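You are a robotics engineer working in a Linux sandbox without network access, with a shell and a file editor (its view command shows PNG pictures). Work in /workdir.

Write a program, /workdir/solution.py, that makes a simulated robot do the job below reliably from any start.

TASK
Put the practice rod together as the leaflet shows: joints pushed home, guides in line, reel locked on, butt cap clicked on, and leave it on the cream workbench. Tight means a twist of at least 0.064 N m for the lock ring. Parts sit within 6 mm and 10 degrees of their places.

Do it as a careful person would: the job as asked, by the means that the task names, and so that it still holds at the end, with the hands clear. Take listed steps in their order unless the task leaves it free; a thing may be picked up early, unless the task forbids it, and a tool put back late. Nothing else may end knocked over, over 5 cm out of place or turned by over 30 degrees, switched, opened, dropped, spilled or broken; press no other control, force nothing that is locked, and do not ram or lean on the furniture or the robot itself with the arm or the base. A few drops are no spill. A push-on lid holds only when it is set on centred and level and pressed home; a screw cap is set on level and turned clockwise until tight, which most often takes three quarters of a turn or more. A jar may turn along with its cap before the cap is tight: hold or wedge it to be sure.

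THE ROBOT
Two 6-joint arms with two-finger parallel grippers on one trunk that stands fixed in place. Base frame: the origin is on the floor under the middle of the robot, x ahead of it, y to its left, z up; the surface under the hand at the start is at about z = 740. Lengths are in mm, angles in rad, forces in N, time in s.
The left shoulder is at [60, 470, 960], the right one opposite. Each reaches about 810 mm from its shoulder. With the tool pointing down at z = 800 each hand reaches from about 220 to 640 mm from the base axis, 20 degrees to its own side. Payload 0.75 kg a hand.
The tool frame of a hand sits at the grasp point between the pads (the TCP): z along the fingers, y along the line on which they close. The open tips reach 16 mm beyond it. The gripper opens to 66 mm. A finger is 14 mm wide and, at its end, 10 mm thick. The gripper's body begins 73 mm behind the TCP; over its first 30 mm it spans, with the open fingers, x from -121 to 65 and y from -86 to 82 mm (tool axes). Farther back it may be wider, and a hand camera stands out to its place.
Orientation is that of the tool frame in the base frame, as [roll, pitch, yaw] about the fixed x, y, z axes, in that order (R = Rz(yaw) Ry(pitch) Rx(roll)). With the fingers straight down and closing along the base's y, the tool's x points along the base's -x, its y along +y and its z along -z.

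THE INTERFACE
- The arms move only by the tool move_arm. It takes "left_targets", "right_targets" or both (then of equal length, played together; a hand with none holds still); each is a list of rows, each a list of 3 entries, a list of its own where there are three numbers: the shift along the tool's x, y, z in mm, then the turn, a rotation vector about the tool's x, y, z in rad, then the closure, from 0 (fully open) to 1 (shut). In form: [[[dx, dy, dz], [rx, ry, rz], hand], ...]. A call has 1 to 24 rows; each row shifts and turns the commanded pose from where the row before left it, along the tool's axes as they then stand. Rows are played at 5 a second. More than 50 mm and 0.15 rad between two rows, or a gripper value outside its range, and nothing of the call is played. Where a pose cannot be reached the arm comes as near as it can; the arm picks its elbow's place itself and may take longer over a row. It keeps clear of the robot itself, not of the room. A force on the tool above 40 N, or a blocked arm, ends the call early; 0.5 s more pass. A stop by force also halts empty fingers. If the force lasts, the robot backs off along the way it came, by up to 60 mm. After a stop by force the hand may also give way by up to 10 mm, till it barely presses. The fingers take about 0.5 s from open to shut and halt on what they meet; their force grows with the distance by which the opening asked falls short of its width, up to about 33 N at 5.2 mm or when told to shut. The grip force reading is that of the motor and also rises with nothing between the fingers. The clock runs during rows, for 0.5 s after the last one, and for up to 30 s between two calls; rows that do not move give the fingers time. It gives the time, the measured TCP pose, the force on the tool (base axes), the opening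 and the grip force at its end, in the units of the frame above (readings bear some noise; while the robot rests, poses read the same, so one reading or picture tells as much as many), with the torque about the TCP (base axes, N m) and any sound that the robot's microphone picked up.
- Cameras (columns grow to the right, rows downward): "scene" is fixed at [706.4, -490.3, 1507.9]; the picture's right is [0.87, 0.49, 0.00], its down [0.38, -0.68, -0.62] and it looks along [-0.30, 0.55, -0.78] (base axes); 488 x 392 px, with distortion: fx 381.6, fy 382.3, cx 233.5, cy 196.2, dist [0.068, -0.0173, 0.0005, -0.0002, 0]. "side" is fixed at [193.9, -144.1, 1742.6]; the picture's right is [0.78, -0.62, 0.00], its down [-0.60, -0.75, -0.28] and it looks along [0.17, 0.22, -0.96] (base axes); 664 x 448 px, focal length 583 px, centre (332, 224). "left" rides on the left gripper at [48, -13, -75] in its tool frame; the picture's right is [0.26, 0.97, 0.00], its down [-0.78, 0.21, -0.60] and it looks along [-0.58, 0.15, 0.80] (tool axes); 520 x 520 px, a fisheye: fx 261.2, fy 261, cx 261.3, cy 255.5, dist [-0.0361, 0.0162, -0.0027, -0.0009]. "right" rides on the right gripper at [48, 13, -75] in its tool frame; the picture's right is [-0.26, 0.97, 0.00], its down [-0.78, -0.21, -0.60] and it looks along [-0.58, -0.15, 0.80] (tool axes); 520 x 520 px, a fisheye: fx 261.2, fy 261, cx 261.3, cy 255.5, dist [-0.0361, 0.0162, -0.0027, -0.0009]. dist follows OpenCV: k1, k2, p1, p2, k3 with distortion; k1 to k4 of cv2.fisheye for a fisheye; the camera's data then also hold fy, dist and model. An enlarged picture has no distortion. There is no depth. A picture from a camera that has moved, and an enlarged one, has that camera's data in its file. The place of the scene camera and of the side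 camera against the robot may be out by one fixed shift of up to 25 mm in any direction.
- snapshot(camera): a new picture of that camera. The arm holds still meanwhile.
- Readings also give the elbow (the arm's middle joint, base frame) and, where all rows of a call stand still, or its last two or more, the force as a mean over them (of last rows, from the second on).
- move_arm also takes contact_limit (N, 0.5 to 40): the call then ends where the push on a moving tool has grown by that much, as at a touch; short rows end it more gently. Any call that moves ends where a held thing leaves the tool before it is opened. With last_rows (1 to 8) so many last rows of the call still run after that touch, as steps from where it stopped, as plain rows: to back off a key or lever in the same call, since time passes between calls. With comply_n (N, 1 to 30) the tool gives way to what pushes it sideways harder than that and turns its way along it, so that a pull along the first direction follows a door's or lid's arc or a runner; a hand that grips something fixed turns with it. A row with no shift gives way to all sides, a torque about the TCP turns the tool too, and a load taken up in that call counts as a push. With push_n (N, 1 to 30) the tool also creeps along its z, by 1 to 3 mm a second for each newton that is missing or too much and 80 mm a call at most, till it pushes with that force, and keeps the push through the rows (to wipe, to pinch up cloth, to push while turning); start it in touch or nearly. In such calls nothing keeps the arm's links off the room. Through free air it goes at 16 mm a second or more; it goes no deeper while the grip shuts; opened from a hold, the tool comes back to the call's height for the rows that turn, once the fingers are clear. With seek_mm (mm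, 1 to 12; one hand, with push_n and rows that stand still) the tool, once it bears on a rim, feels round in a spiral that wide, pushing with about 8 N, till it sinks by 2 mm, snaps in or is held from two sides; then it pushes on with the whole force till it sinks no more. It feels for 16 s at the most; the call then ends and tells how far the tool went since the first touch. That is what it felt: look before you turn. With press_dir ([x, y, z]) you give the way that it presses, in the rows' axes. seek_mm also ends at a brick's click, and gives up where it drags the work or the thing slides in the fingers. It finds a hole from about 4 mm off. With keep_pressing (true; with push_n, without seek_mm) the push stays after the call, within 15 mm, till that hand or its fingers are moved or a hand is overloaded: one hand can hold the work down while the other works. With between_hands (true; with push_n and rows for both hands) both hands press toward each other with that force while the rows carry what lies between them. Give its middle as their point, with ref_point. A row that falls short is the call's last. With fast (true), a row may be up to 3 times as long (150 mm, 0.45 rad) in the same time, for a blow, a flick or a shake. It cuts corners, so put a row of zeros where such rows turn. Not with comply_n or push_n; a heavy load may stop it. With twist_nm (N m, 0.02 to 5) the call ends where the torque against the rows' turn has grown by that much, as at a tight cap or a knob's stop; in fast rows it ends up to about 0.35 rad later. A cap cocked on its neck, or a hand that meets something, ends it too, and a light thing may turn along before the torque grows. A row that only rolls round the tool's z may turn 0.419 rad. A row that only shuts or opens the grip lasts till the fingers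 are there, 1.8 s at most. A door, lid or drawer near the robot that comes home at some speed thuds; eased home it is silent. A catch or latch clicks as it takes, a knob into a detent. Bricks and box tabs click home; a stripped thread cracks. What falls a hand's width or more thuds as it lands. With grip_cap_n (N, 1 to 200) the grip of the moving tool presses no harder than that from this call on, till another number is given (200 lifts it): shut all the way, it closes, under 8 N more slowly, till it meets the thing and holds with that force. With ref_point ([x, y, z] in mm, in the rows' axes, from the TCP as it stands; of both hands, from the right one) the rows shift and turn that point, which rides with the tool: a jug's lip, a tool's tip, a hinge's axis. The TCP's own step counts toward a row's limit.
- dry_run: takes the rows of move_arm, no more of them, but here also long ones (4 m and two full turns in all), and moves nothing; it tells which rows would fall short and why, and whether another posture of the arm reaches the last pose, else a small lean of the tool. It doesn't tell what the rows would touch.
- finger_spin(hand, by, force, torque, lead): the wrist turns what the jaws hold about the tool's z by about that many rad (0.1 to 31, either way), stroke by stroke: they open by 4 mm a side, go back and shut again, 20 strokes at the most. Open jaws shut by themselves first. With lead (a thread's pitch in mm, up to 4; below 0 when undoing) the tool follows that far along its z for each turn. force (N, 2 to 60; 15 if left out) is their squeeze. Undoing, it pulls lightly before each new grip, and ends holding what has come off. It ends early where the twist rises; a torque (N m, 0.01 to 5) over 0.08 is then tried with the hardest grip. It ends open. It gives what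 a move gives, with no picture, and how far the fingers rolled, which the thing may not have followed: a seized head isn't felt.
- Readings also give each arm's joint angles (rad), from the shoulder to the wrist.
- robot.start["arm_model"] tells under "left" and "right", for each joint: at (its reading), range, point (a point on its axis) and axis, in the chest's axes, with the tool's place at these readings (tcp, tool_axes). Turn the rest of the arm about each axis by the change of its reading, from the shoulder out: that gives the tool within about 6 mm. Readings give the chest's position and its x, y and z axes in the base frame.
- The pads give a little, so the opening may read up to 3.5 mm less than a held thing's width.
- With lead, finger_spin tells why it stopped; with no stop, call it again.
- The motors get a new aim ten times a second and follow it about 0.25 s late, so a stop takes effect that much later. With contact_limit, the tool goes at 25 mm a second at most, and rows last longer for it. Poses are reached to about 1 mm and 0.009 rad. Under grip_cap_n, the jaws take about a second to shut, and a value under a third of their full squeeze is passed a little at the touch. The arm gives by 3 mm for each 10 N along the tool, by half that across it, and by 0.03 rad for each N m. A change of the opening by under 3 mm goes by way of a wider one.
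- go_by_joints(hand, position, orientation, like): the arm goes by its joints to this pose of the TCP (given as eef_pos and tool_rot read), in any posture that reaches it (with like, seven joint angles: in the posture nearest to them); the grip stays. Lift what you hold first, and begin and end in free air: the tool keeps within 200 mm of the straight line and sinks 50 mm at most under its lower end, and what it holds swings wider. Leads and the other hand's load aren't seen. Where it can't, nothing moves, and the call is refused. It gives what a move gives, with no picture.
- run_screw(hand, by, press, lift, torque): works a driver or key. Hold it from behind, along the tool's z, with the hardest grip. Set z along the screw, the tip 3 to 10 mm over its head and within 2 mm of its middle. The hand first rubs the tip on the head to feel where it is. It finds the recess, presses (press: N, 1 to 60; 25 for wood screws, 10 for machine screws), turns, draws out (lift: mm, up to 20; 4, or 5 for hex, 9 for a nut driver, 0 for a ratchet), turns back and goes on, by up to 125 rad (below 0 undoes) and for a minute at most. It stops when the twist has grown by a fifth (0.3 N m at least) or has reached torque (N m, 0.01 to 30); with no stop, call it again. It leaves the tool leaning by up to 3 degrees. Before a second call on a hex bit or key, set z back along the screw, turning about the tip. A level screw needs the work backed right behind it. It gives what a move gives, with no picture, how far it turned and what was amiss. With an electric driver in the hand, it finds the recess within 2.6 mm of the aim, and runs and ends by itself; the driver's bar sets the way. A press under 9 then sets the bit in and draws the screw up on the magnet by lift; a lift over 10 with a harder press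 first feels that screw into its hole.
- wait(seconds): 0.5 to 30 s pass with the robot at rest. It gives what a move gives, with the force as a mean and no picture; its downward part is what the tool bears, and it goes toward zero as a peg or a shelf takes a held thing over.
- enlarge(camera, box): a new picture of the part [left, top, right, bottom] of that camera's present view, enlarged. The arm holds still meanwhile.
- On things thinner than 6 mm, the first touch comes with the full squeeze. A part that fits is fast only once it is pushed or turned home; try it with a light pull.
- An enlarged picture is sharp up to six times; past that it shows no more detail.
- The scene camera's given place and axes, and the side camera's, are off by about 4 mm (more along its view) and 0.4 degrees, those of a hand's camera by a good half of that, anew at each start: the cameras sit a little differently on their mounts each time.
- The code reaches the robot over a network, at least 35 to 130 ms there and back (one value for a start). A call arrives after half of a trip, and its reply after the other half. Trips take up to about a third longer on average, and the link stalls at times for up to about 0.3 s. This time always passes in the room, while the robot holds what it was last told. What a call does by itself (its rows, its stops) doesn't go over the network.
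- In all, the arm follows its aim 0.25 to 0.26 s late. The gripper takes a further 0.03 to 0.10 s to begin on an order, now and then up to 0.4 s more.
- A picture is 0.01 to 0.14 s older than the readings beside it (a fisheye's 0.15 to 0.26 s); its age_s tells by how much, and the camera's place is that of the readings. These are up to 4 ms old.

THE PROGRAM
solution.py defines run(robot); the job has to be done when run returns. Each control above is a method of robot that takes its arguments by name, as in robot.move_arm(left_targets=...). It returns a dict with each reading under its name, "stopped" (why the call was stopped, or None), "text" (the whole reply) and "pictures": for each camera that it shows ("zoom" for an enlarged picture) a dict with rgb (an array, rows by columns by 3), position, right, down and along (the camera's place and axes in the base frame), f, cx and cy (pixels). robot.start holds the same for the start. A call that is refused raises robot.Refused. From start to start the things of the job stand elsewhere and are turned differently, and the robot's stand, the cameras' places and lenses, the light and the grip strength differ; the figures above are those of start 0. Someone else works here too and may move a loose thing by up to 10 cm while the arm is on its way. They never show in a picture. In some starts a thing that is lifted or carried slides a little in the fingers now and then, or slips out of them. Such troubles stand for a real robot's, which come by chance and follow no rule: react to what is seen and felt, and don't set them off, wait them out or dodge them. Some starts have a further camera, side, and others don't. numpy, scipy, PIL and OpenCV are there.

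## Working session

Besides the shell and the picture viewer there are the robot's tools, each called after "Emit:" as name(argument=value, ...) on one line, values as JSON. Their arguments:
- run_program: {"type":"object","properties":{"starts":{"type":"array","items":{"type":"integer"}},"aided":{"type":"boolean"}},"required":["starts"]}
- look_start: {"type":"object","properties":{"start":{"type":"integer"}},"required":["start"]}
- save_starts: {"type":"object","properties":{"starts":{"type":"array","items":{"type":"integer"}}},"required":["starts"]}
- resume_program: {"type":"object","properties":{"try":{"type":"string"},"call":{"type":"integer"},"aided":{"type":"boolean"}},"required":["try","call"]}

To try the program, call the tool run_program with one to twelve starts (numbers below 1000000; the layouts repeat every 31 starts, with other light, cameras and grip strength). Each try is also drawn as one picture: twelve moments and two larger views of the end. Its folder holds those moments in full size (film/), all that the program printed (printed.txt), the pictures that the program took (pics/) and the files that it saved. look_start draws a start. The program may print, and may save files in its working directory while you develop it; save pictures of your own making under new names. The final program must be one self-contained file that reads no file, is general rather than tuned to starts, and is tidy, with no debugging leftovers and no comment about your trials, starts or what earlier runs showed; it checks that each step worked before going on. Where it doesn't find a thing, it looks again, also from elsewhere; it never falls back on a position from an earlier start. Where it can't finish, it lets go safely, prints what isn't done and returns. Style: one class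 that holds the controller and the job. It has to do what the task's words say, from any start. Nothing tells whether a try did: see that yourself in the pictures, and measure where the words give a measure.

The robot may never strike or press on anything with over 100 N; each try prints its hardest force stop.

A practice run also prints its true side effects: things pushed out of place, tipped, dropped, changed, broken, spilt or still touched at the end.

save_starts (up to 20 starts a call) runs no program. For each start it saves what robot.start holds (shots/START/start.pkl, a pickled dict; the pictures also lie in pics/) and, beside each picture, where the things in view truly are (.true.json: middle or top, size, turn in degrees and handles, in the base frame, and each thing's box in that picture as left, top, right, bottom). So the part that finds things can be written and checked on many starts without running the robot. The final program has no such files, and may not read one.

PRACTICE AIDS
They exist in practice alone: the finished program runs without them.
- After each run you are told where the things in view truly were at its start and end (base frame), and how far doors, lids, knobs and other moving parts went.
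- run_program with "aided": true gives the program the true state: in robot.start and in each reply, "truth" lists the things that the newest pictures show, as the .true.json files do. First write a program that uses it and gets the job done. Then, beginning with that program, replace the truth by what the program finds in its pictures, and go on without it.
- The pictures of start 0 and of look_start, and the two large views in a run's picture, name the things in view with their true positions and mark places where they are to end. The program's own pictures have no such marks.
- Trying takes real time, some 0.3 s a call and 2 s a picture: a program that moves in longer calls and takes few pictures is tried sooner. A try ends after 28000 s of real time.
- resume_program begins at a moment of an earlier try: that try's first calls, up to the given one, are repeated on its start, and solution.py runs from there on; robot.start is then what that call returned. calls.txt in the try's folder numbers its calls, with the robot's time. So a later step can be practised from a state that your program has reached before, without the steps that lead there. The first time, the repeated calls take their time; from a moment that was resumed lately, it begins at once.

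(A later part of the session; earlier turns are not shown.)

Emit:
run_program(starts=[186,187,188,191,198,199,203,206,211,213,215,216])

```text
start 186: the program ran to its end; ended at 1398 s after 655 calls; force stops 0; side effects: none; picture: runs/051_start186/film.png
truly, at the start (base frame, mm): cream workbench top [525.0, -20.0, 740.0], turned -90.0 degrees; red-banded rod section middle [388.0, 137.0, 764.0], turned -57.0 degrees; yellow-banded rod section middle [335.0, 105.0, 764.0], turned 118.0 degrees; green-banded rod section middle [447.0, 168.0, 765.0], turned -61.0 degrees; blue-banded rod section middle [362.0, 120.0, 758.0], turned 30.0 degrees; white-banded rod section middle [427.0, 157.0, 766.0], turned 121.0 degrees; cork-gripped butt section middle [570.0, -181.0, 766.0], turned -88.0 degrees; small fly reel middle [468.0, -103.0, 758.0], turned 153.0 degrees; lock ring middle [570.0, 69.0, 748.0], turned 116.0 degrees; butt cap middle [418.0, -268.0, 750.0], turned 110.0 degrees; blue small fly reel spool middle [461.0, -106.0, 775.0], turned to 0.0 degrees (shut 0.0, open 360.0); section rest middle [391.0, 137.0, 754.0], turned -60.0 degrees; grip rest middle [569.0, -171.0, 752.0], turned -88.0 degrees; leaflet middle [733.0, -76.0, 873.0], turned -94.0 degrees
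truly, at the end (base frame, mm): cream workbench top [525.0, -20.0, 740.0], turned -90.0 degrees; red-banded rod section middle [207.0, 499.0, 744.0], turned -171.0 degrees; yellow-banded rod section middle [222.0, 321.0, 745.0], turned -172.0 degrees; green-banded rod section middle [237.0, 146.0, 747.0], turned -171.0 degrees; blue-banded rod section middle [249.0, -30.0, 749.0], turned -168.0 degrees; white-banded rod section middle [264.0, -205.0, 751.0], turned -170.0 degrees; cork-gripped butt section middle [290.0, -418.0, 753.0], turned -169.0 degrees; small fly reel middle [252.0, -501.0, 759.0], turned -165.0 degrees; lock ring middle [300.0, -531.0, 754.0], turned 6.0 degrees; butt cap middle [302.0, -555.0, 755.0], turned -173.0 degrees; blue small fly reel spool middle [246.0, -502.0, 776.0], turned to 0.5 degrees (shut 0.0, open 360.0); blue small fly reel drag knob middle [244.0, -501.0, 744.0], turned to 0.2 degrees (shut 0.0, open 300.0)
truly, parts that move: blue small fly reel spool turns from 0 (shut) to 360 (open) degrees: 0 at the start, 0 to 0 on the way, 0 at the end; blue small fly reel drag knob turns from 0 (shut) to 300 (open) degrees: 0 at the start, 0 to 0 on the way, 0 at the end; blue small fly reel spool turns from 0 (shut) to 360 (open) degrees: -0 at the start, -0 to -0 on the way, -0 at the end; blue small fly reel drag knob turns from 0 (shut) to 300 (open) degrees: -0 at the start, -0 to -0 on the way, -0 at the end; blue small fly reel spool turns from 0 (shut) to 360 (open) degrees: -0 at the start, -0 to -0 on the way, -0 at the end; blue small fly reel drag knob turns from 0 (shut) to 300 (open) degrees: 0 at the start, 0 to 0 on the way, 0 at the end; blue small fly reel spool turns from 0 (shut) to 360 (open) degrees: -0 at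 the start, -0 to -0 on the way, -0 at the end; blue small fly reel drag knob turns from 0 (shut) to 300 (open) degrees: 0 at the start, 0 to 0 on the way, 0 at the end
The rod is put together and lies on the bench.

start 187: the program ran to its end; ended at 1318 s after 608 calls; force stops 0; side effects: none; picture: runs/051_start187/film.png
truly, at the start (base frame, mm): cream workbench top [525.0, -70.0, 740.0], turned -90.0 degrees; red-banded rod section middle [364.0, 159.0, 764.0], turned -66.0 degrees; yellow-banded rod section middle [307.0, 135.0, 764.0], turned 109.0 degrees; green-banded rod section middle [427.0, 181.0, 765.0], turned -69.0 degrees; blue-banded rod section middle [336.0, 146.0, 758.0], turned 21.0 degrees; white-banded rod section middle [406.0, 173.0, 766.0], turned 112.0 degrees; cork-gripped butt section middle [541.0, -200.0, 766.0], turned -87.0 degrees; small fly reel middle [359.0, -87.0, 758.0], turned 171.0 degrees; lock ring middle [482.0, -82.0, 748.0], turned 64.0 degrees; butt cap middle [562.0, 14.0, 750.0], turned 9.0 degrees; blue small fly reel spool middle [354.0, -91.0, 775.0], turned to 0.0 degrees (shut 0.0, open 360.0); blue small fly reel drag knob middle [353.0, -89.0, 743.0], turned to 0.0 degrees (shut 0.0, open 300.0); grip rest middle [540.0, -190.0, 752.0], turned -87.0 degrees; section rest middle [367.0, 158.0, 754.0], turned -69.0 degrees; leaflet middle [705.0, -82.0, 873.0], turned -92.0 degrees
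truly, at the end (base frame, mm): cream workbench top [525.0, -70.0, 740.0], turned -90.0 degrees; red-banded rod section middle [536.0, 507.0, 744.0], turned 178.0 degrees; yellow-banded rod section middle [523.0, 329.0, 745.0], turned 179.0 degrees; green-banded rod section middle [510.0, 154.0, 747.0], turned 179.0 degrees; blue-banded rod section middle [496.0, -22.0, 749.0], turned -180.0 degrees; white-banded rod section middle [483.0, -197.0, 751.0], turned -179.0 degrees; cork-gripped butt section middle [476.0, -412.0, 753.0], turned -178.0 degrees; small fly reel middle [425.0, -488.0, 759.0], turned -173.0 degrees; lock ring middle [468.0, -526.0, 755.0], turned 176.0 degrees; butt cap middle [466.0, -549.0, 755.0], turned 176.0 degrees
truly, parts that move: blue small fly reel spool turns from 0 (shut) to 360 (open) degrees: 0 at the start, 0 to 0 on the way, 0 at the end; blue small fly reel drag knob turns from 0 (shut) to 300 (open) degrees: 0 at the start, 0 to 0 on the way, 0 at the end; blue small fly reel spool turns from 0 (shut) to 360 (open) degrees: -0 at the start, -0 to -0 on the way, -0 at the end; blue small fly reel drag knob turns from 0 (shut) to 300 (open) degrees: -0 at the start, -0 to -0 on the way, -0 at the end; blue small fly reel spool turns from 0 (shut) to 360 (open) degrees: -0 at the start, -0 to -0 on the way, -0 at the end; blue small fly reel drag knob turns from 0 (shut) to 300 (open) degrees: 0 at the start, 0 to 0 on the way, 0 at the end; blue small fly reel spool turns from 0 (shut) to 360 (open) degrees: -0 at the start, -0 to -0 on the way, -0 at the end; blue small fly reel drag knob turns from 0 (shut) to 300 (open) degrees: 0 at the start, 0 to 0 on the way, 0 at the end
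The rod is put together and lies on the bench.

start 188: the program ran to its end; ended at 1257 s after 590 calls; force stops 0; side effects: none; picture: runs/051_start188/film.png
truly, at the start (base frame, mm): cream workbench top [625.0, -20.0, 740.0], turned -90.0 degrees; red-banded rod section middle [492.0, 223.0, 764.0], turned -50.0 degrees; yellow-banded rod section middle [444.0, 185.0, 764.0], turned 125.0 degrees; green-banded rod section middle [546.0, 262.0, 765.0], turned -53.0 degrees; blue-banded rod section middle [468.0, 203.0, 758.0], turned 37.0 degrees; white-banded rod section middle [529.0, 248.0, 766.0], turned 128.0 degrees; cork-gripped butt section middle [589.0, -248.0, 766.0], turned -101.0 degrees; small fly reel middle [425.0, -28.0, 758.0], turned 115.0 degrees; lock ring middle [549.0, -43.0, 748.0], turned 89.0 degrees; butt cap middle [495.0, -267.0, 750.0], turned 126.0 degrees; blue small fly reel spool middle [419.0, -26.0, 775.0], turned to 0.0 degrees (shut 0.0, open 360.0); section rest middle [495.0, 223.0, 754.0], turned -53.0 degrees; blue small fly reel drag knob middle [420.0, -25.0, 743.0], turned to 0.0 degrees (shut 0.0, open 300.0); grip rest middle [591.0, -238.0, 752.0], turned -101.0 degrees
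truly, at the end (base frame, mm): cream workbench top [625.0, -20.0, 740.0], turned -90.0 degrees; red-banded rod section middle [308.0, 496.0, 744.0], turned -173.0 degrees; yellow-banded rod section middle [321.0, 318.0, 745.0], turned -172.0 degrees; green-banded rod section middle [334.0, 143.0, 747.0], turned -172.0 degrees; blue-banded rod section middle [344.0, -33.0, 749.0], turned -170.0 degrees; white-banded rod section middle [357.0, -208.0, 751.0], turned -170.0 degrees; cork-gripped butt section middle [381.0, -422.0, 753.0], turned -169.0 degrees; small fly reel middle [342.0, -504.0, 759.0], turned -166.0 degrees; lock ring middle [389.0, -535.0, 755.0], turned 5.0 degrees; butt cap middle [391.0, -559.0, 755.0], turned -175.0 degrees; blue small fly reel spool middle [336.0, -506.0, 776.0], turned to 0.7 degrees (shut 0.0, open 360.0); blue small fly reel drag knob middle [334.0, -505.0, 744.0], turned to 0.0 degrees (shut 0.0, open 300.0)
truly, parts that move: blue small fly reel spool turns from 0 (shut) to 360 (open) degrees: 0 at the start, 0 to 0 on the way, 0 at the end; blue small fly reel drag knob turns from 0 (shut) to 300 (open) degrees: 0 at the start, 0 to 0 on the way, 0 at the end; blue small fly reel spool turns from 0 (shut) to 360 (open) degrees: -0 at the start, -0 to -0 on the way, -0 at the end; blue small fly reel drag knob turns from 0 (shut) to 300 (open) degrees: 0 at the start, 0 to 0 on the way, 0 at the end; blue small fly reel spool turns from 0 (shut) to 360 (open) degrees: -0 at the start, -0 to -0 on the way, -0 at the end; blue small fly reel drag knob turns from 0 (shut) to 300 (open) degrees: 0 at the start, 0 to 0 on the way, 0 at the end; blue small fly reel spool turns from 0 (shut) to 360 (open) degrees: 0 at the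 start, 0 to 0 on the way, 0 at the end; blue small fly reel drag knob turns from 0 (shut) to 300 (open) degrees: 0 at the start, 0 to 0 on the way, 0 at the end
The rod is put together and lies on the bench.

start 191: the program ran to its end; ended at 3574 s after 1112 calls; force stops 0; side effects: press bar was pushed out of place; picture: runs/051_start191/film.png
truly, at the start (base frame, mm): cream workbench top [675.0, -20.0, 740.0], turned -90.0 degrees; red-banded rod section middle [539.0, 255.0, 764.0], turned -79.0 degrees; yellow-banded rod section middle [479.0, 244.0, 764.0], turned 97.0 degrees; green-banded rod section middle [605.0, 262.0, 765.0], turned -82.0 degrees; blue-banded rod section middle [509.0, 248.0, 758.0], turned 8.0 degrees; white-banded rod section middle [583.0, 259.0, 766.0], turned 100.0 degrees; cork-gripped butt section middle [687.0, -274.0, 766.0], turned -74.0 degrees; small fly reel middle [588.0, -67.0, 758.0], turned 130.0 degrees; lock ring middle [452.0, -265.0, 748.0], turned -102.0 degrees; butt cap middle [469.0, -72.0, 750.0], turned 49.0 degrees; section rest middle [542.0, 253.0, 754.0], turned -82.0 degrees; blue small fly reel spool middle [581.0, -67.0, 775.0], turned to 0.0 degrees (shut 0.0, open 360.0)
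truly, at the end (base frame, mm): cream workbench top [675.0, -20.0, 740.0], turned -90.0 degrees; red-banded rod section middle [936.0, 550.0, 744.0], turned 118.0 degrees; yellow-banded rod section middle [773.0, 478.0, 746.0], turned 117.0 degrees; green-banded rod section middle [612.0, 407.0, 748.0], turned 117.0 degrees; blue-banded rod section middle [450.0, 337.0, 751.0], turned 117.0 degrees; white-banded rod section middle [289.0, 266.0, 753.0], turned 116.0 degrees; cork-gripped butt section middle [803.0, -215.0, 753.0], turned 24.0 degrees; small fly reel middle [588.0, -67.0, 758.0], turned 130.0 degrees; lock ring middle [452.0, -265.0, 748.0], turned -102.0 degrees; butt cap middle [469.0, -72.0, 750.0], turned 49.0 degrees
truly, parts that move: blue small fly reel spool turns from 0 (shut) to 360 (open) degrees: 0 at the start, 0 to 0 on the way, 0 at the end; blue small fly reel drag knob turns from 0 (shut) to 300 (open) degrees: 0 at the start, 0 to 0 on the way, 0 at the end
Setback: the butt part has slipped in the right hand.
Setback: stopped in row 11 (right hand): the held thing left the tool; the commanded pose is now the measured one.
Setback: not found on the bench: butt.
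Setback: not found on the bench: butt.
Setback: not found on the bench: butt.
Setback: not found on the bench: butt.
Setback: not found on the bench: butt.
Setback: not found on the bench: butt.
Setback: not found on the bench: butt.
Setback: not found on the bench: butt.
Setback: not found on the bench: butt.
Setback: not found on the bench: butt.
Setback: not found on the bench: butt.
Setback: not found on the bench: butt.
Setback: not found on the bench: butt.
Setback: stopped in row 10 (left hand): the arm was blocked (hand on something outside); the commanded pose is now the measured one.
Setback: the white part is not where it was.
Not done: the butt part is not fitted; the reel part is not fitted; the ring part is not fitted; the cap part is not fitted; the lock ring is not tight; no finished rod lies on the bench. Last trouble: not found on the bench: butt.

start 198: the program ran to its end; ended at 1994 s after 990 calls; force stops 0; side effects: none; picture: runs/051_start198/film.png
truly, at the start (base frame, mm): cream workbench top [625.0, 80.0, 740.0], turned -90.0 degrees; red-banded rod section middle [485.0, 232.0, 764.0], turned -99.0 degrees; yellow-banded rod section middle [424.0, 243.0, 764.0], turned 76.0 degrees; green-banded rod section middle [549.0, 215.0, 765.0], turned -103.0 degrees; blue-banded rod section middle [454.0, 236.0, 758.0], turned -12.0 degrees; white-banded rod section middle [528.0, 220.0, 766.0], turned 79.0 degrees; cork-gripped butt section middle [630.0, -56.0, 766.0], turned -92.0 degrees; small fly reel middle [460.0, 52.0, 758.0], turned 140.0 degrees; lock ring middle [578.0, 67.0, 748.0], turned 80.0 degrees; butt cap middle [565.0, -17.0, 750.0], turned -61.0 degrees; section rest middle [487.0, 229.0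, 754.0], turned -102.0 degrees; blue small fly reel spool middle [453.0, 50.0, 775.0], turned to 0.0 degrees (shut 0.0, open 360.0); blue t-shirt middle [444.0, -1012.0, 766.0]
truly, at the end (base frame, mm): cream workbench top [625.0, 80.0, 740.0], turned -90.0 degrees; red-banded rod section middle [306.0, 519.0, 744.0], turned -172.0 degrees; yellow-banded rod section middle [321.0, 341.0, 745.0], turned -172.0 degrees; green-banded rod section middle [336.0, 166.0, 747.0], turned -171.0 degrees; blue-banded rod section middle [349.0, -10.0, 749.0], turned -170.0 degrees; white-banded rod section middle [364.0, -185.0, 751.0], turned -170.0 degrees; cork-gripped butt section middle [391.0, -398.0, 753.0], turned -169.0 degrees; small fly reel middle [353.0, -481.0, 759.0], turned -165.0 degrees; lock ring middle [401.0, -511.0, 755.0], turned -175.0 degrees; butt cap middle [404.0, -535.0, 755.0], turned -123.0 degrees; blue small fly reel spool middle [348.0, -483.0, 776.0], turned to 0.1 degrees (shut 0.0, open 360.0)
truly, parts that move: blue small fly reel spool turns from 0 (shut) to 360 (open) degrees: 0 at the start, 0 to 0 on the way, 0 at the end; blue small fly reel drag knob turns from 0 (shut) to 300 (open) degrees: 0 at the start, 0 to 0 on the way, 0 at the end; blue small fly reel spool turns from 0 (shut) to 360 (open) degrees: -0 at the start, -0 to -0 on the way, -0 at the end; blue small fly reel drag knob turns from 0 (shut) to 300 (open) degrees: 0 at the start, 0 to 0 on the way, 0 at the end; blue small fly reel spool turns from 0 (shut) to 360 (open) degrees: -0 at the start, -0 to -0 on the way, -0 at the end; blue small fly reel drag knob turns from 0 (shut) to 300 (open) degrees: 0 at the start, 0 to 0 on the way, 0 at the end; blue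 small fly reel spool turns from 0 (shut) to 360 (open) degrees: -0 at the start, -0 to -0 on the way, -0 at the end; blue small fly reel drag knob turns from 0 (shut) to 300 (open) degrees: 0.1 at the start, 0.1 to 0.1 on the way, 0.1 at the end
Setback: the butt part has rolled in the right hand.
Setback: the butt spigot does not find its ferrule.
Setback: the butt spigot does not find its ferrule.
Setback: the butt spigot does not find its ferrule.
Setback: the reel part is not where it was.
The rod is put together and lies on the bench.

start 199: the program ran to its end; ended at 1503 s after 683 calls; force stops 0; side effects: none; picture: runs/051_start199/film.png
truly, at the start (base frame, mm): cream workbench top [625.0, 30.0, 740.0], turned -90.0 degrees; red-banded rod section middle [528.0, 255.0, 764.0], turned -70.0 degrees; yellow-banded rod section middle [470.0, 235.0, 764.0], turned 105.0 degrees; green-banded rod section middle [593.0, 272.0, 765.0], turned -73.0 degrees; blue-banded rod section middle [499.0, 244.0, 758.0], turned 17.0 degrees; white-banded rod section middle [572.0, 266.0, 766.0], turned 108.0 degrees; cork-gripped butt section middle [640.0, -106.0, 766.0], turned -93.0 degrees; small fly reel middle [488.0, 7.0, 758.0], turned 145.0 degrees; lock ring middle [440.0, -178.0, 748.0], turned 22.0 degrees; butt cap middle [517.0, -123.0, 750.0], turned -65.0 degrees; section rest middle [532.0, 254.0, 754.0], turned -73.0 degrees; blue small fly reel spool middle [481.0, 6.0, 775.0], turned to 0.0 degrees (shut 0.0, open 360.0)
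truly, at the end (base frame, mm): cream workbench top [625.0, 30.0, 740.0], turned -90.0 degrees; red-banded rod section middle [332.0, 518.0, 744.0], turned -170.0 degrees; yellow-banded rod section middle [353.0, 341.0, 745.0], turned -169.0 degrees; green-banded rod section middle [373.0, 167.0, 747.0], turned -169.0 degrees; blue-banded rod section middle [392.0, -9.0, 749.0], turned -168.0 degrees; white-banded rod section middle [412.0, -183.0, 751.0], turned -169.0 degrees; cork-gripped butt section middle [445.0, -395.0, 753.0], turned -167.0 degrees; small fly reel middle [410.0, -479.0, 759.0], turned -164.0 degrees; lock ring middle [459.0, -508.0, 754.0], turned -174.0 degrees; butt cap middle [462.0, -532.0, 755.0], turned 9.0 degrees
truly, parts that move: blue small fly reel spool turns from 0 (shut) to 360 (open) degrees: 0 at the start, 0 to 0 on the way, -0 at the end; blue small fly reel drag knob turns from 0 (shut) to 300 (open) degrees: 0 at the start, 0 to 0 on the way, 0 at the end; blue small fly reel spool turns from 0 (shut) to 360 (open) degrees: -0 at the start, -0 to -0 on the way, -0 at the end; blue small fly reel drag knob turns from 0 (shut) to 300 (open) degrees: 0.1 at the start, 0.1 to 0.1 on the way, 0.1 at the end; blue small fly reel spool turns from 0 (shut) to 360 (open) degrees: -0 at the start, -0 to -0 on the way, -0 at the end; blue small fly reel drag knob turns from 0 (shut) to 300 (open) degrees: 0.2 at the start, 0.2 to 0.2 on the way, 0.2 at the end; blue small fly reel spool turns from 0 (shut) to 360 (open) degrees: 0 at the start, 0 to 0 on the way, 0 at the end; blue small fly reel drag knob turns from 0 (shut) to 300 (open) degrees: 0.2 at the start, 0.2 to 0.2 on the way, 0.2 at the end
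Setback: something keeps the left hand from the green part.
Setback: the green part has rolled in the left hand.
The rod is put together and lies on the bench.

start 203: the program ran to its end; ended at 1508 s after 717 calls; force stops 0; side effects: none; picture: runs/051_start203/film.png
truly, at the start (base frame, mm): cream workbench top [525.0, 130.0, 740.0], turned -90.0 degrees; red-banded rod section middle [384.0, 355.0, 764.0], turned -57.0 degrees; yellow-banded rod section middle [332.0, 322.0, 764.0], turned 119.0 degrees; green-banded rod section middle [442.0, 387.0, 765.0], turned -60.0 degrees; blue-banded rod section middle [358.0, 338.0, 758.0], turned 31.0 degrees; white-banded rod section middle [423.0, 376.0, 766.0], turned 122.0 degrees; cork-gripped butt section middle [550.0, -18.0, 766.0], turned -86.0 degrees; small fly reel middle [364.0, 158.0, 758.0], turned 137.0 degrees; lock ring middle [583.0, 202.0, 748.0], turned 84.0 degrees; butt cap middle [402.0, -39.0, 750.0], turned 54.0 degrees; blue small fly reel spool middle [357.0, 157.0, 775.0], turned to 0.0 degrees (shut 0.0, open 360.0); section rest middle [387.0, 355.0, 754.0], turned -59.0 degrees; grip rest middle [549.0, -7.0, 752.0], turned -86.0 degrees
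truly, at the end (base frame, mm): cream workbench top [525.0, 130.0, 740.0], turned -90.0 degrees; red-banded rod section middle [205.0, 509.0, 744.0], turned -173.0 degrees; yellow-banded rod section middle [220.0, 332.0, 745.0], turned -172.0 degrees; green-banded rod section middle [235.0, 157.0, 747.0], turned -171.0 degrees; blue-banded rod section middle [248.0, -19.0, 749.0], turned -170.0 degrees; white-banded rod section middle [263.0, -194.0, 751.0], turned -170.0 degrees; cork-gripped butt section middle [289.0, -407.0, 753.0], turned -169.0 degrees; small fly reel middle [251.0, -490.0, 759.0], turned -165.0 degrees; lock ring middle [299.0, -521.0, 755.0], turned 6.0 degrees; butt cap middle [301.0, -545.0, 755.0], turned -173.0 degrees; blue small fly reel spool middle [245.0, -492.0, 776.0], turned to 0.5 degrees (shut 0.0, open 360.0); blue small fly reel drag knob middle [244.0, -491.0, 744.0], turned to 6.0 degrees (shut 0.0, open 300.0)
truly, parts that move: blue small fly reel spool turns from 0 (shut) to 360 (open) degrees: 0 at the start, 0 to 0 on the way, 0 at the end; blue small fly reel drag knob turns from 0 (shut) to 300 (open) degrees: 0 at the start, 0 to 0 on the way, 0 at the end; blue small fly reel spool turns from 0 (shut) to 360 (open) degrees: 0 at the start, 0 to 0 on the way, 0 at the end; blue small fly reel drag knob turns from 0 (shut) to 300 (open) degrees: -0 at the start, -0 to -0 on the way, -0 at the end; blue small fly reel spool turns from 0 (shut) to 360 (open) degrees: -0 at the start, -0 to -0 on the way, -0 at the end; blue small fly reel drag knob turns from 0 (shut) to 300 (open) degrees: 0 at the start, 0 to 0 on the way, 0 at the end; blue small fly reel spool turns from 0 (shut) to 360 (open) degrees: -0 at the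 start, -0 to -0 on the way, -0 at the end; blue small fly reel drag knob turns from 0 (shut) to 300 (open) degrees: 0 at the start, 0 to 0 on the way, 0 at the end
The rod is put together and lies on the bench.

start 206: the program ran to its end; ended at 1892 s after 878 calls; force stops 0; side effects: none; picture: runs/051_start206/film.png
truly, at the start (base frame, mm): cream workbench top [675.0, 30.0, 740.0], turned -90.0 degrees; red-banded rod section middle [582.0, 314.0, 764.0], turned -118.0 degrees; yellow-banded rod section middle [528.0, 344.0, 764.0], turned 58.0 degrees; green-banded rod section middle [638.0, 278.0, 765.0], turned -121.0 degrees; blue-banded rod section middle [554.0, 328.0, 758.0], turned -31.0 degrees; white-banded rod section middle [619.0, 290.0, 766.0], turned 61.0 degrees; cork-gripped butt section middle [687.0, -159.0, 766.0], turned -91.0 degrees; small fly reel middle [520.0, 66.0, 758.0], turned 168.0 degrees; lock ring middle [562.0, -10.0, 748.0], turned 2.0 degrees; butt cap middle [599.0, -255.0, 750.0], turned -63.0 degrees; blue small fly reel spool middle [514.0, 62.0, 775.0], turned to 0.0 degrees (shut 0.0, open 360.0); section rest middle [583.0, 311.0, 754.0], turned -121.0 degrees
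truly, at the end (base frame, mm): cream workbench top [675.0, 30.0, 740.0], turned -90.0 degrees; red-banded rod section middle [376.0, 515.0, 744.0], turned -172.0 degrees; yellow-banded rod section middle [391.0, 338.0, 745.0], turned -172.0 degrees; green-banded rod section middle [405.0, 162.0, 747.0], turned -171.0 degrees; blue-banded rod section middle [417.0, -13.0, 749.0], turned -170.0 degrees; white-banded rod section middle [431.0, -189.0, 751.0], turned -170.0 degrees; cork-gripped butt section middle [456.0, -402.0, 753.0], turned -169.0 degrees; small fly reel middle [417.0, -484.0, 759.0], turned -166.0 degrees; lock ring middle [465.0, -515.0, 754.0], turned 4.0 degrees; butt cap middle [467.0, -539.0, 755.0], turned 8.0 degrees
truly, parts that move: blue small fly reel spool turns from 0 (shut) to 360 (open) degrees: 0 at the start, 0 to 0 on the way, 0 at the end; blue small fly reel drag knob turns from 0 (shut) to 300 (open) degrees: 0 at the start, 0 to 0 on the way, 0 at the end; blue small fly reel spool turns from 0 (shut) to 360 (open) degrees: 0 at the start, 0 to 0 on the way, 0 at the end; blue small fly reel drag knob turns from 0 (shut) to 300 (open) degrees: -0 at the start, -0 to -0 on the way, -0 at the end; blue small fly reel spool turns from 0 (shut) to 360 (open) degrees: -0 at the start, -0 to -0 on the way, -0 at the end; blue small fly reel drag knob turns from 0 (shut) to 300 (open) degrees: -0 at the start, -0 to -0 on the way, -0 at the end; blue small fly reel spool turns from 0 (shut) to 360 (open) degrees: -0 at the start, -0 to -0 on the way, -0 at the end; blue small fly reel drag knob turns from 0 (shut) to 300 (open) degrees: 0 at the start, 0 to 0 on the way, 0 at the end
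Setback: the reel part is not where it was.
Setback: the red part has rolled in the right hand.
Setback: the yellow part has rolled in the left hand.
Setback: the reel part has slipped in the right hand.
The rod is put together and lies on the bench.

start 211: the program ran to its end; ended at 1398 s after 636 calls; force stops 0; side effects: none; picture: runs/051_start211/film.png
truly, at the start (base frame, mm): cream workbench top [525.0, -20.0, 740.0], turned -90.0 degrees; red-banded rod section middle [392.0, 144.0, 764.0], turned -62.0 degrees; yellow-banded rod section middle [338.0, 115.0, 764.0], turned 114.0 degrees; green-banded rod section middle [454.0, 170.0, 765.0], turned -65.0 degrees; blue-banded rod section middle [365.0, 128.0, 758.0], turned 26.0 degrees; white-banded rod section middle [434.0, 161.0, 766.0], turned 117.0 degrees; cork-gripped butt section middle [509.0, -282.0, 766.0], turned -100.0 degrees; small fly reel middle [500.0, -62.0, 758.0], turned 154.0 degrees; lock ring middle [280.0, -83.0, 748.0], turned 2.0 degrees; butt cap middle [349.0, -51.0, 750.0], turned -46.0 degrees; section rest middle [396.0, 143.0, 754.0], turned -64.0 degrees; blue small fly reel spool middle [493.0, -65.0, 775.0], turned to 0.0 degrees (shut 0.0, open 360.0); leaflet middle [693.0, -26.0, 873.0], turned -93.0 degrees; grip rest middle [511.0, -272.0, 752.0], turned -100.0 degrees
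truly, at the end (base frame, mm): cream workbench top [525.0, -20.0, 740.0], turned -90.0 degrees; red-banded rod section middle [207.0, 513.0, 744.0], turned -173.0 degrees; yellow-banded rod section middle [222.0, 336.0, 745.0], turned -173.0 degrees; green-banded rod section middle [236.0, 160.0, 747.0], turned -172.0 degrees; blue-banded rod section middle [249.0, -15.0, 749.0], turned -171.0 degrees; white-banded rod section middle [263.0, -191.0, 751.0], turned -170.0 degrees; cork-gripped butt section middle [289.0, -404.0, 753.0], turned -170.0 degrees; small fly reel middle [250.0, -486.0, 759.0], turned -166.0 degrees; lock ring middle [299.0, -517.0, 754.0], turned -4.0 degrees; butt cap middle [301.0, -541.0, 755.0], turned -175.0 degrees; blue small fly reel spool middle [245.0, -488.0, 776.0], turned to -1.1 degrees (shut 0.0, open 360.0); blue small fly reel drag knob middle [243.0, -487.0, 744.0], turned to 0.0 degrees (shut 0.0, open 300.0)
truly, parts that move: blue small fly reel spool turns from 0 (shut) to 360 (open) degrees: 0 at the start, -1.8 to 0 on the way, -1.8 at the end; blue small fly reel drag knob turns from 0 (shut) to 300 (open) degrees: 0 at the start, 0 to 0 on the way, -0 at the end; blue small fly reel spool turns from 0 (shut) to 360 (open) degrees: -1.8 at the start, -1.8 to -1.8 on the way, -1.8 at the end; blue small fly reel drag knob turns from 0 (shut) to 300 (open) degrees: 0 at the start, 0 to 0 on the way, 0 at the end; blue small fly reel spool turns from 0 (shut) to 360 (open) degrees: -1.8 at the start, -1.8 to -1.8 on the way, -1.8 at the end; blue small fly reel drag knob turns from 0 (shut) to 300 (open) degrees: 0 at the start, 0 to 0 on the way, 0 at the end; blue small fly reel spool turns from 0 (shut) to 360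 (open) degrees: -1.8 at the start, -1.8 to -1.8 on the way, -1.8 at the end; blue small fly reel drag knob turns from 0 (shut) to 300 (open) degrees: 0 at the start, 0 to 0 on the way, 0 at the end
Setback: there is no free way for the right hand.
The rod is put together and lies on the bench.

start 213: the program ran to its end; ended at 1411 s after 655 calls; force stops 0; side effects: none; picture: runs/051_start213/film.png
truly, at the start (base frame, mm): cream workbench top [575.0, 30.0, 740.0], turned -90.0 degrees; red-banded rod section middle [389.0, 242.0, 764.0], turned -61.0 degrees; yellow-banded rod section middle [335.0, 213.0, 764.0], turned 115.0 degrees; green-banded rod section middle [450.0, 269.0, 765.0], turned -64.0 degrees; blue-banded rod section middle [362.0, 226.0, 758.0], turned 26.0 degrees; white-banded rod section middle [430.0, 259.0, 766.0], turned 117.0 degrees; cork-gripped butt section middle [632.0, -176.0, 766.0], turned -95.0 degrees; small fly reel middle [473.0, -48.0, 758.0], turned 160.0 degrees; lock ring middle [590.0, 237.0, 748.0], turned -61.0 degrees; butt cap middle [367.0, -103.0, 750.0], turned 92.0 degrees; blue small fly reel spool middle [467.0, -52.0, 775.0], turned to 0.0 degrees (shut 0.0, open 360.0); section rest middle [393.0, 241.0, 754.0], turned -64.0 degrees; grip rest middle [633.0, -166.0, 752.0], turned -95.0 degrees
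truly, at the end (base frame, mm): cream workbench top [575.0, 30.0, 740.0], turned -90.0 degrees; red-banded rod section middle [577.0, 516.0, 744.0], turned 179.0 degrees; yellow-banded rod section middle [566.0, 338.0, 745.0], turned 180.0 degrees; green-banded rod section middle [555.0, 162.0, 747.0], turned -180.0 degrees; blue-banded rod section middle [543.0, -13.0, 749.0], turned -179.0 degrees; white-banded rod section middle [532.0, -189.0, 751.0], turned -177.0 degrees; cork-gripped butt section middle [528.0, -403.0, 753.0], turned -177.0 degrees; small fly reel middle [478.0, -480.0, 759.0], turned -173.0 degrees; lock ring middle [522.0, -517.0, 755.0], turned 174.0 degrees; butt cap middle [520.0, -541.0, 755.0], turned 177.0 degrees
truly, parts that move: blue small fly reel spool turns from 0 (shut) to 360 (open) degrees: 0 at the start, 0 to 0 on the way, -0 at the end; blue small fly reel drag knob turns from 0 (shut) to 300 (open) degrees: 0 at the start, 0 to 0 on the way, 0 at the end; blue small fly reel spool turns from 0 (shut) to 360 (open) degrees: -0 at the start, -0 to -0 on the way, -0 at the end; blue small fly reel drag knob turns from 0 (shut) to 300 (open) degrees: 0 at the start, 0 to 0 on the way, 0 at the end; blue small fly reel spool turns from 0 (shut) to 360 (open) degrees: -0 at the start, -0 to -0 on the way, -0 at the end; blue small fly reel drag knob turns from 0 (shut) to 300 (open) degrees: 0 at the start, 0 to 0 on the way, 0 at the end; blue small fly reel spool turns from 0 (shut) to 360 (open) degrees: -0 at the start, -0 to -0 on the way, -0 at the end; blue small fly reel drag knob turns from 0 (shut) to 300 (open) degrees: 0 at the start, 0 to 0 on the way, 0 at the end
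The rod is put together and lies on the bench.

start 215: the program ran to its end; ended at 1436 s after 677 calls; force stops 0; side effects: none; picture: runs/051_start215/film.png
truly, at the start (base frame, mm): cream workbench top [525.0, 80.0, 740.0], turned -90.0 degrees; red-banded rod section middle [452.0, 337.0, 764.0], turned -84.0 degrees; yellow-banded rod section middle [390.0, 331.0, 764.0], turned 92.0 degrees; green-banded rod section middle [518.0, 338.0, 765.0], turned -87.0 degrees; blue-banded rod section middle [421.0, 333.0, 758.0], turned 3.0 degrees; white-banded rod section middle [496.0, 337.0, 766.0], turned 94.0 degrees; cork-gripped butt section middle [517.0, -31.0, 766.0], turned -85.0 degrees; small fly reel middle [409.0, 80.0, 758.0], turned 148.0 degrees; lock ring middle [462.0, 182.0, 748.0], turned -81.0 degrees; butt cap middle [391.0, -99.0, 750.0], turned -20.0 degrees; blue small fly reel spool middle [403.0, 78.0, 775.0], turned to 0.0 degrees (shut 0.0, open 360.0); grip rest middle [516.0, -21.0, 752.0], turned -85.0 degrees; section rest middle [455.0, 335.0, 754.0], turned -87.0 degrees
truly, at the end (base frame, mm): cream workbench top [525.0, 80.0, 740.0], turned -90.0 degrees; red-banded rod section middle [235.0, 508.0, 744.0], turned -164.0 degrees; yellow-banded rod section middle [275.0, 334.0, 746.0], turned -164.0 degrees; green-banded rod section middle [314.0, 163.0, 747.0], turned -162.0 degrees; blue-banded rod section middle [352.0, -9.0, 749.0], turned -160.0 degrees; white-banded rod section middle [391.0, -181.0, 751.0], turned -161.0 degrees; cork-gripped butt section middle [447.0, -388.0, 753.0], turned -161.0 degrees; small fly reel middle [421.0, -475.0, 759.0], turned -157.0 degrees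; lock ring middle [473.0, -499.0, 755.0], turned 16.0 degrees; butt cap middle [479.0, -522.0, 755.0], turned 13.0 degrees; blue small fly reel spool middle [416.0, -478.0, 776.0], turned to 0.3 degrees (shut 0.0, open 360.0)
truly, parts that move: blue small fly reel spool turns from 0 (shut) to 360 (open) degrees: 0 at the start, 0 to 0 on the way, 0 at the end; blue small fly reel drag knob turns from 0 (shut) to 300 (open) degrees: 0 at the start, 0 to 0 on the way, 0 at the end; blue small fly reel spool turns from 0 (shut) to 360 (open) degrees: 0 at the start, 0 to 0 on the way, 0 at the end; blue small fly reel drag knob turns from 0 (shut) to 300 (open) degrees: -0 at the start, -0 to -0 on the way, -0 at the end; blue small fly reel spool turns from 0 (shut) to 360 (open) degrees: 0 at the start, 0 to 0 on the way, 0 at the end; blue small fly reel drag knob turns from 0 (shut) to 300 (open) degrees: 0 at the start, 0 to 0 on the way, 0 at the end; blue small fly reel spool turns from 0 (shut) to 360 (open) degrees: -0 at the start, -0 to -0 on the way, -0 at the end; blue small fly reel drag knob turns from 0 (shut) to 300 (open) degrees: 0 at the start, 0 to 0 on the way, 0 at the end
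The rod is put together and lies on the bench.

start 216: the program ran to its end; ended at 1325 s after 624 calls; force stops 0; side effects: none; picture: runs/051_start216/film.png
truly, at the start (base frame, mm): cream workbench top [575.0, 80.0, 740.0], turned -90.0 degrees; red-banded rod section middle [469.0, 259.0, 764.0], turned -88.0 degrees; yellow-banded rod section middle [408.0, 258.0, 764.0], turned 87.0 degrees; green-banded rod section middle [536.0, 256.0, 765.0], turned -91.0 degrees; blue-banded rod section middle [438.0, 258.0, 758.0], turned -1.0 degrees; white-banded rod section middle [514.0, 256.0, 766.0], turned 90.0 degrees; cork-gripped butt section middle [567.0, -154.0, 766.0], turned -85.0 degrees; small fly reel middle [391.0, 93.0, 758.0], turned 133.0 degrees; lock ring middle [381.0, -5.0, 748.0], turned -173.0 degrees; butt cap middle [422.0, -207.0, 750.0], turned 115.0 degrees; blue small fly reel spool middle [384.0, 92.0, 775.0], turned to 0.0 degrees (shut 0.0, open 360.0); blue small fly reel drag knob middle [385.0, 94.0, 743.0], turned to 0.0 degrees (shut 0.0, open 300.0); section rest middle [472.0, 257.0, 754.0], turned -91.0 degrees; grip rest middle [566.0, -144.0, 752.0], turned -85.0 degrees; leaflet middle [749.0, 67.0, 873.0], turned -93.0 degrees
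truly, at the end (base frame, mm): cream workbench top [575.0, 80.0, 740.0], turned -90.0 degrees; red-banded rod section middle [284.0, 513.0, 744.0], turned -171.0 degrees; yellow-banded rod section middle [302.0, 335.0, 745.0], turned -171.0 degrees; green-banded rod section middle [319.0, 160.0, 747.0], turned -170.0 degrees; blue-banded rod section middle [335.0, -15.0, 749.0], turned -168.0 degrees; white-banded rod section middle [352.0, -190.0, 751.0], turned -169.0 degrees; cork-gripped butt section middle [381.0, -403.0, 753.0], turned -168.0 degrees; small fly reel middle [344.0, -486.0, 759.0], turned -165.0 degrees; lock ring middle [393.0, -516.0, 754.0], turned 6.0 degrees; butt cap middle [395.0, -540.0, 755.0], turned -1.0 degrees; blue small fly reel spool middle [339.0, -488.0, 776.0], turned to 0.6 degrees (shut 0.0, open 360.0); blue small fly reel drag knob middle [337.0, -487.0, 744.0], turned to 0.3 degrees (shut 0.0, open 300.0)
truly, parts that move: blue small fly reel spool turns from 0 (shut) to 360 (open) degrees: 0 at the start, 0 to 0 on the way, 0 at the end; blue small fly reel drag knob turns from 0 (shut) to 300 (open) degrees: 0 at the start, 0 to 0 on the way, 0 at the end; blue small fly reel spool turns from 0 (shut) to 360 (open) degrees: 0 at the start, 0 to 0 on the way, 0 at the end; blue small fly reel drag knob turns from 0 (shut) to 300 (open) degrees: 0 at the start, 0 to 0 on the way, 0 at the end; blue small fly reel spool turns from 0 (shut) to 360 (open) degrees: 0 at the start, 0 to 0 on the way, 0 at the end; blue small fly reel drag knob turns from 0 (shut) to 300 (open) degrees: 0.1 at the start, 0.1 to 0.1 on the way, 0.1 at the end; blue small fly reel spool turns from 0 (shut) to 360 (open) degrees: 0 at the start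, 0 to 0 on the way, 0 at the end; blue small fly reel drag knob turns from 0 (shut) to 300 (open) degrees: 0.1 at the start, 0.1 to 0.1 on the way, 0.1 at the end
The rod is put together and lies on the bench.
```

```bash
cd /workdir; cmp solution.py bak/solution_final1.py && echo same; wc solution.py; ls runs | tail -15; ls runs/051_start191; python3 -m py_compile solution.py && echo compiles; grep -nE "open\(|pickle|truth|\.save\(|imwrite|np\.load" solution.py | head
```

```text
same
  2007  13956 104640 solution.py
050_start7
050_start8
050_start9
051_start186
051_start187
051_start188
051_start191
051_start198
051_start199
051_start203
051_start206
051_start211
051_start213
051_start215
051_start216
calls.txt
film
film.png
pics
printed.txt
solution.py
compiles
```

View /workdir/runs/051_start191/film.png

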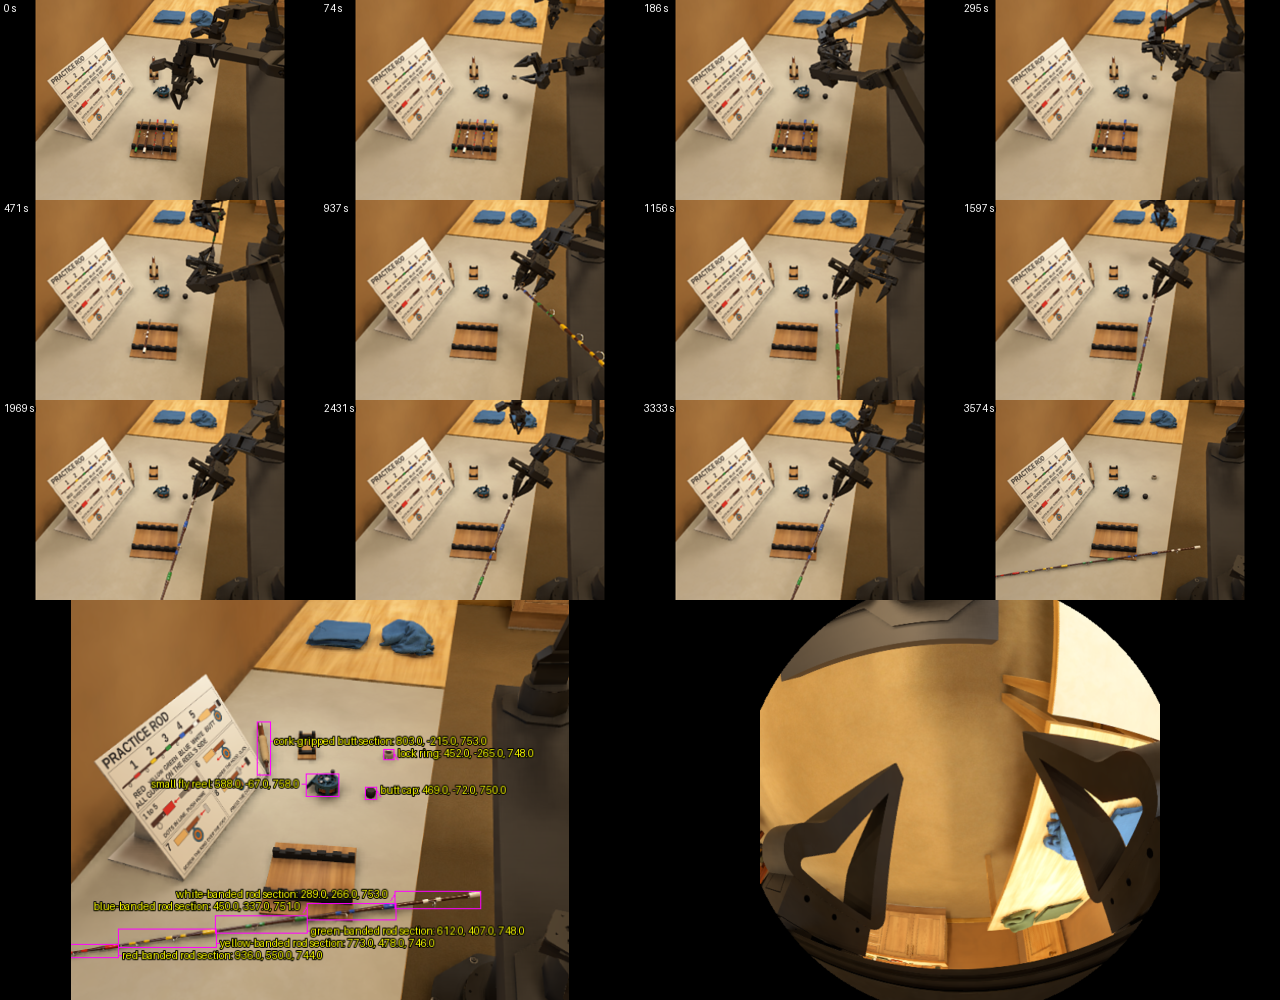

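View /workdir/runs/051_start216/film.png

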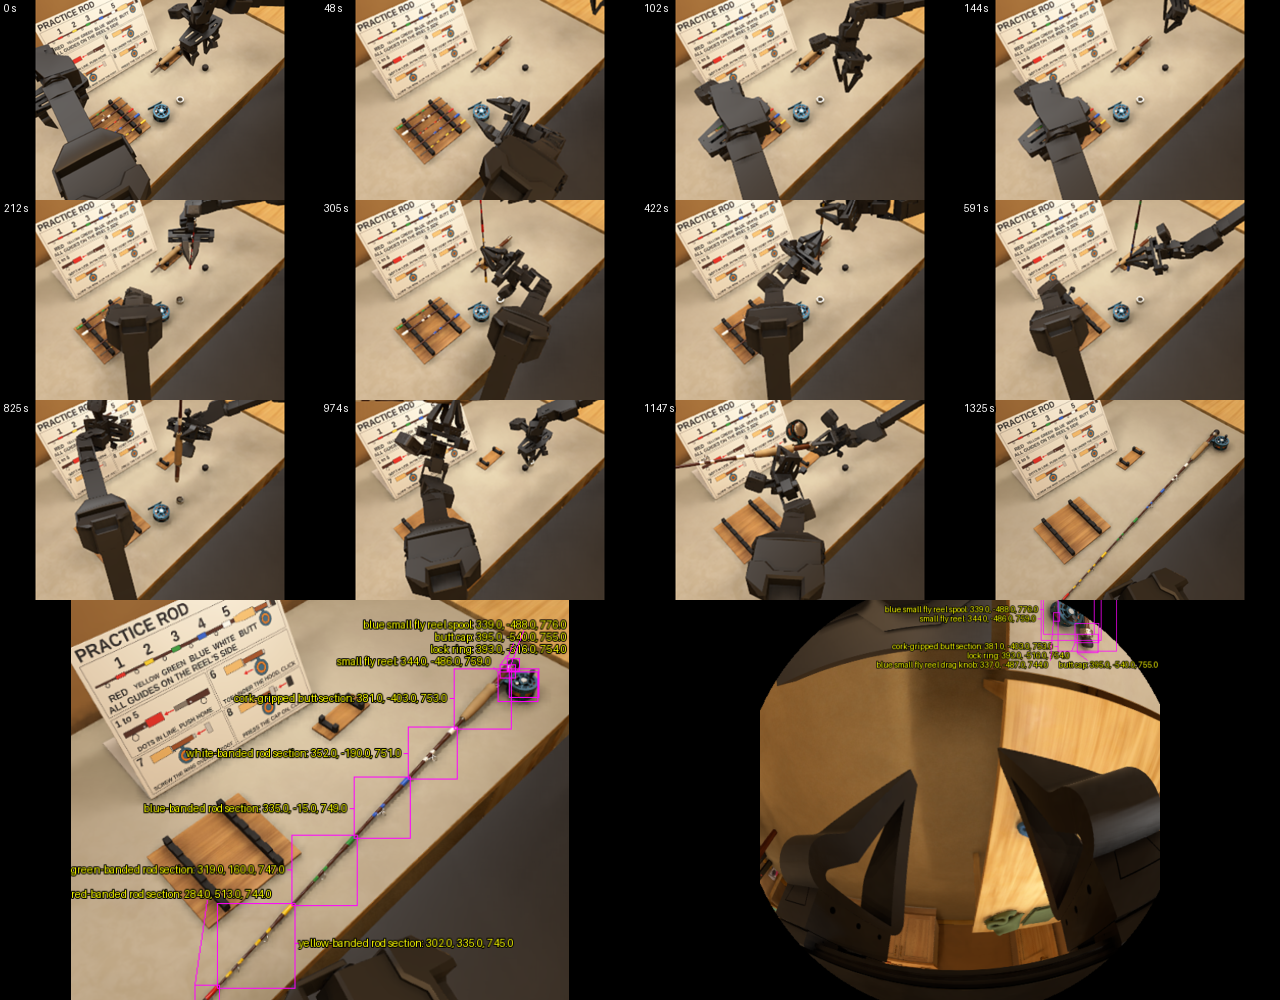

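```bash
cd /workdir; for d in runs/051_start*; do echo "== $d"; cmp -s $d/solution.py solution.py && echo "(same file)"; cat $d/printed.txt | cut -c1-200 | tail -25; done
```

```text
== runs/051_start186
(same file)
The rod is put together and lies on the bench.
== runs/051_start187
(same file)
The rod is put together and lies on the bench.
== runs/051_start188
(same file)
The rod is put together and lies on the bench.
== runs/051_start191
(same file)
Setback: the butt part has slipped in the right hand.
Setback: stopped in row 11 (right hand): the held thing left the tool; the commanded pose is now the measured one.
Setback: not found on the bench: butt.
Setback: not found on the bench: butt.
Setback: not found on the bench: butt.
Setback: not found on the bench: butt.
Setback: not found on the bench: butt.
Setback: not found on the bench: butt.
Setback: not found on the bench: butt.
Setback: not found on the bench: butt.
Setback: not found on the bench: butt.
Setback: not found on the bench: butt.
Setback: not found on the bench: butt.
Setback: not found on the bench: butt.
Setback: not found on the bench: butt.
Setback: stopped in row 10 (left hand): the arm was blocked (hand on something outside); the commanded pose is now the measured one.
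Setback: the white part is not where it was.
Not done: the butt part is not fitted; the reel part is not fitted; the ring part is not fitted; the cap part is not fitted; the lock ring is not tight; no finished rod lies on the bench. Last trouble
== runs/051_start198
(same file)
Setback: the butt part has rolled in the right hand.
Setback: the butt spigot does not find its ferrule.
Setback: the butt spigot does not find its ferrule.
Setback: the butt spigot does not find its ferrule.
Setback: the reel part is not where it was.
The rod is put together and lies on the bench.
== runs/051_start199
(same file)
Setback: something keeps the left hand from the green part.
Setback: the green part has rolled in the left hand.
The rod is put together and lies on the bench.
== runs/051_start203
(same file)
The rod is put together and lies on the bench.
== runs/051_start206
(same file)
Setback: the reel part is not where it was.
Setback: the red part has rolled in the right hand.
Setback: the yellow part has rolled in the left hand.
Setback: the reel part has slipped in the right hand.
The rod is put together and lies on the bench.
== runs/051_start211
(same file)
Setback: there is no free way for the right hand.
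The rod is put together and lies on the bench.
== runs/051_start213
(same file)
The rod is put together and lies on the bench.
== runs/051_start215
(same file)
The rod is put together and lies on the bench.
== runs/051_start216
(same file)
The rod is put together and lies on the bench.
```

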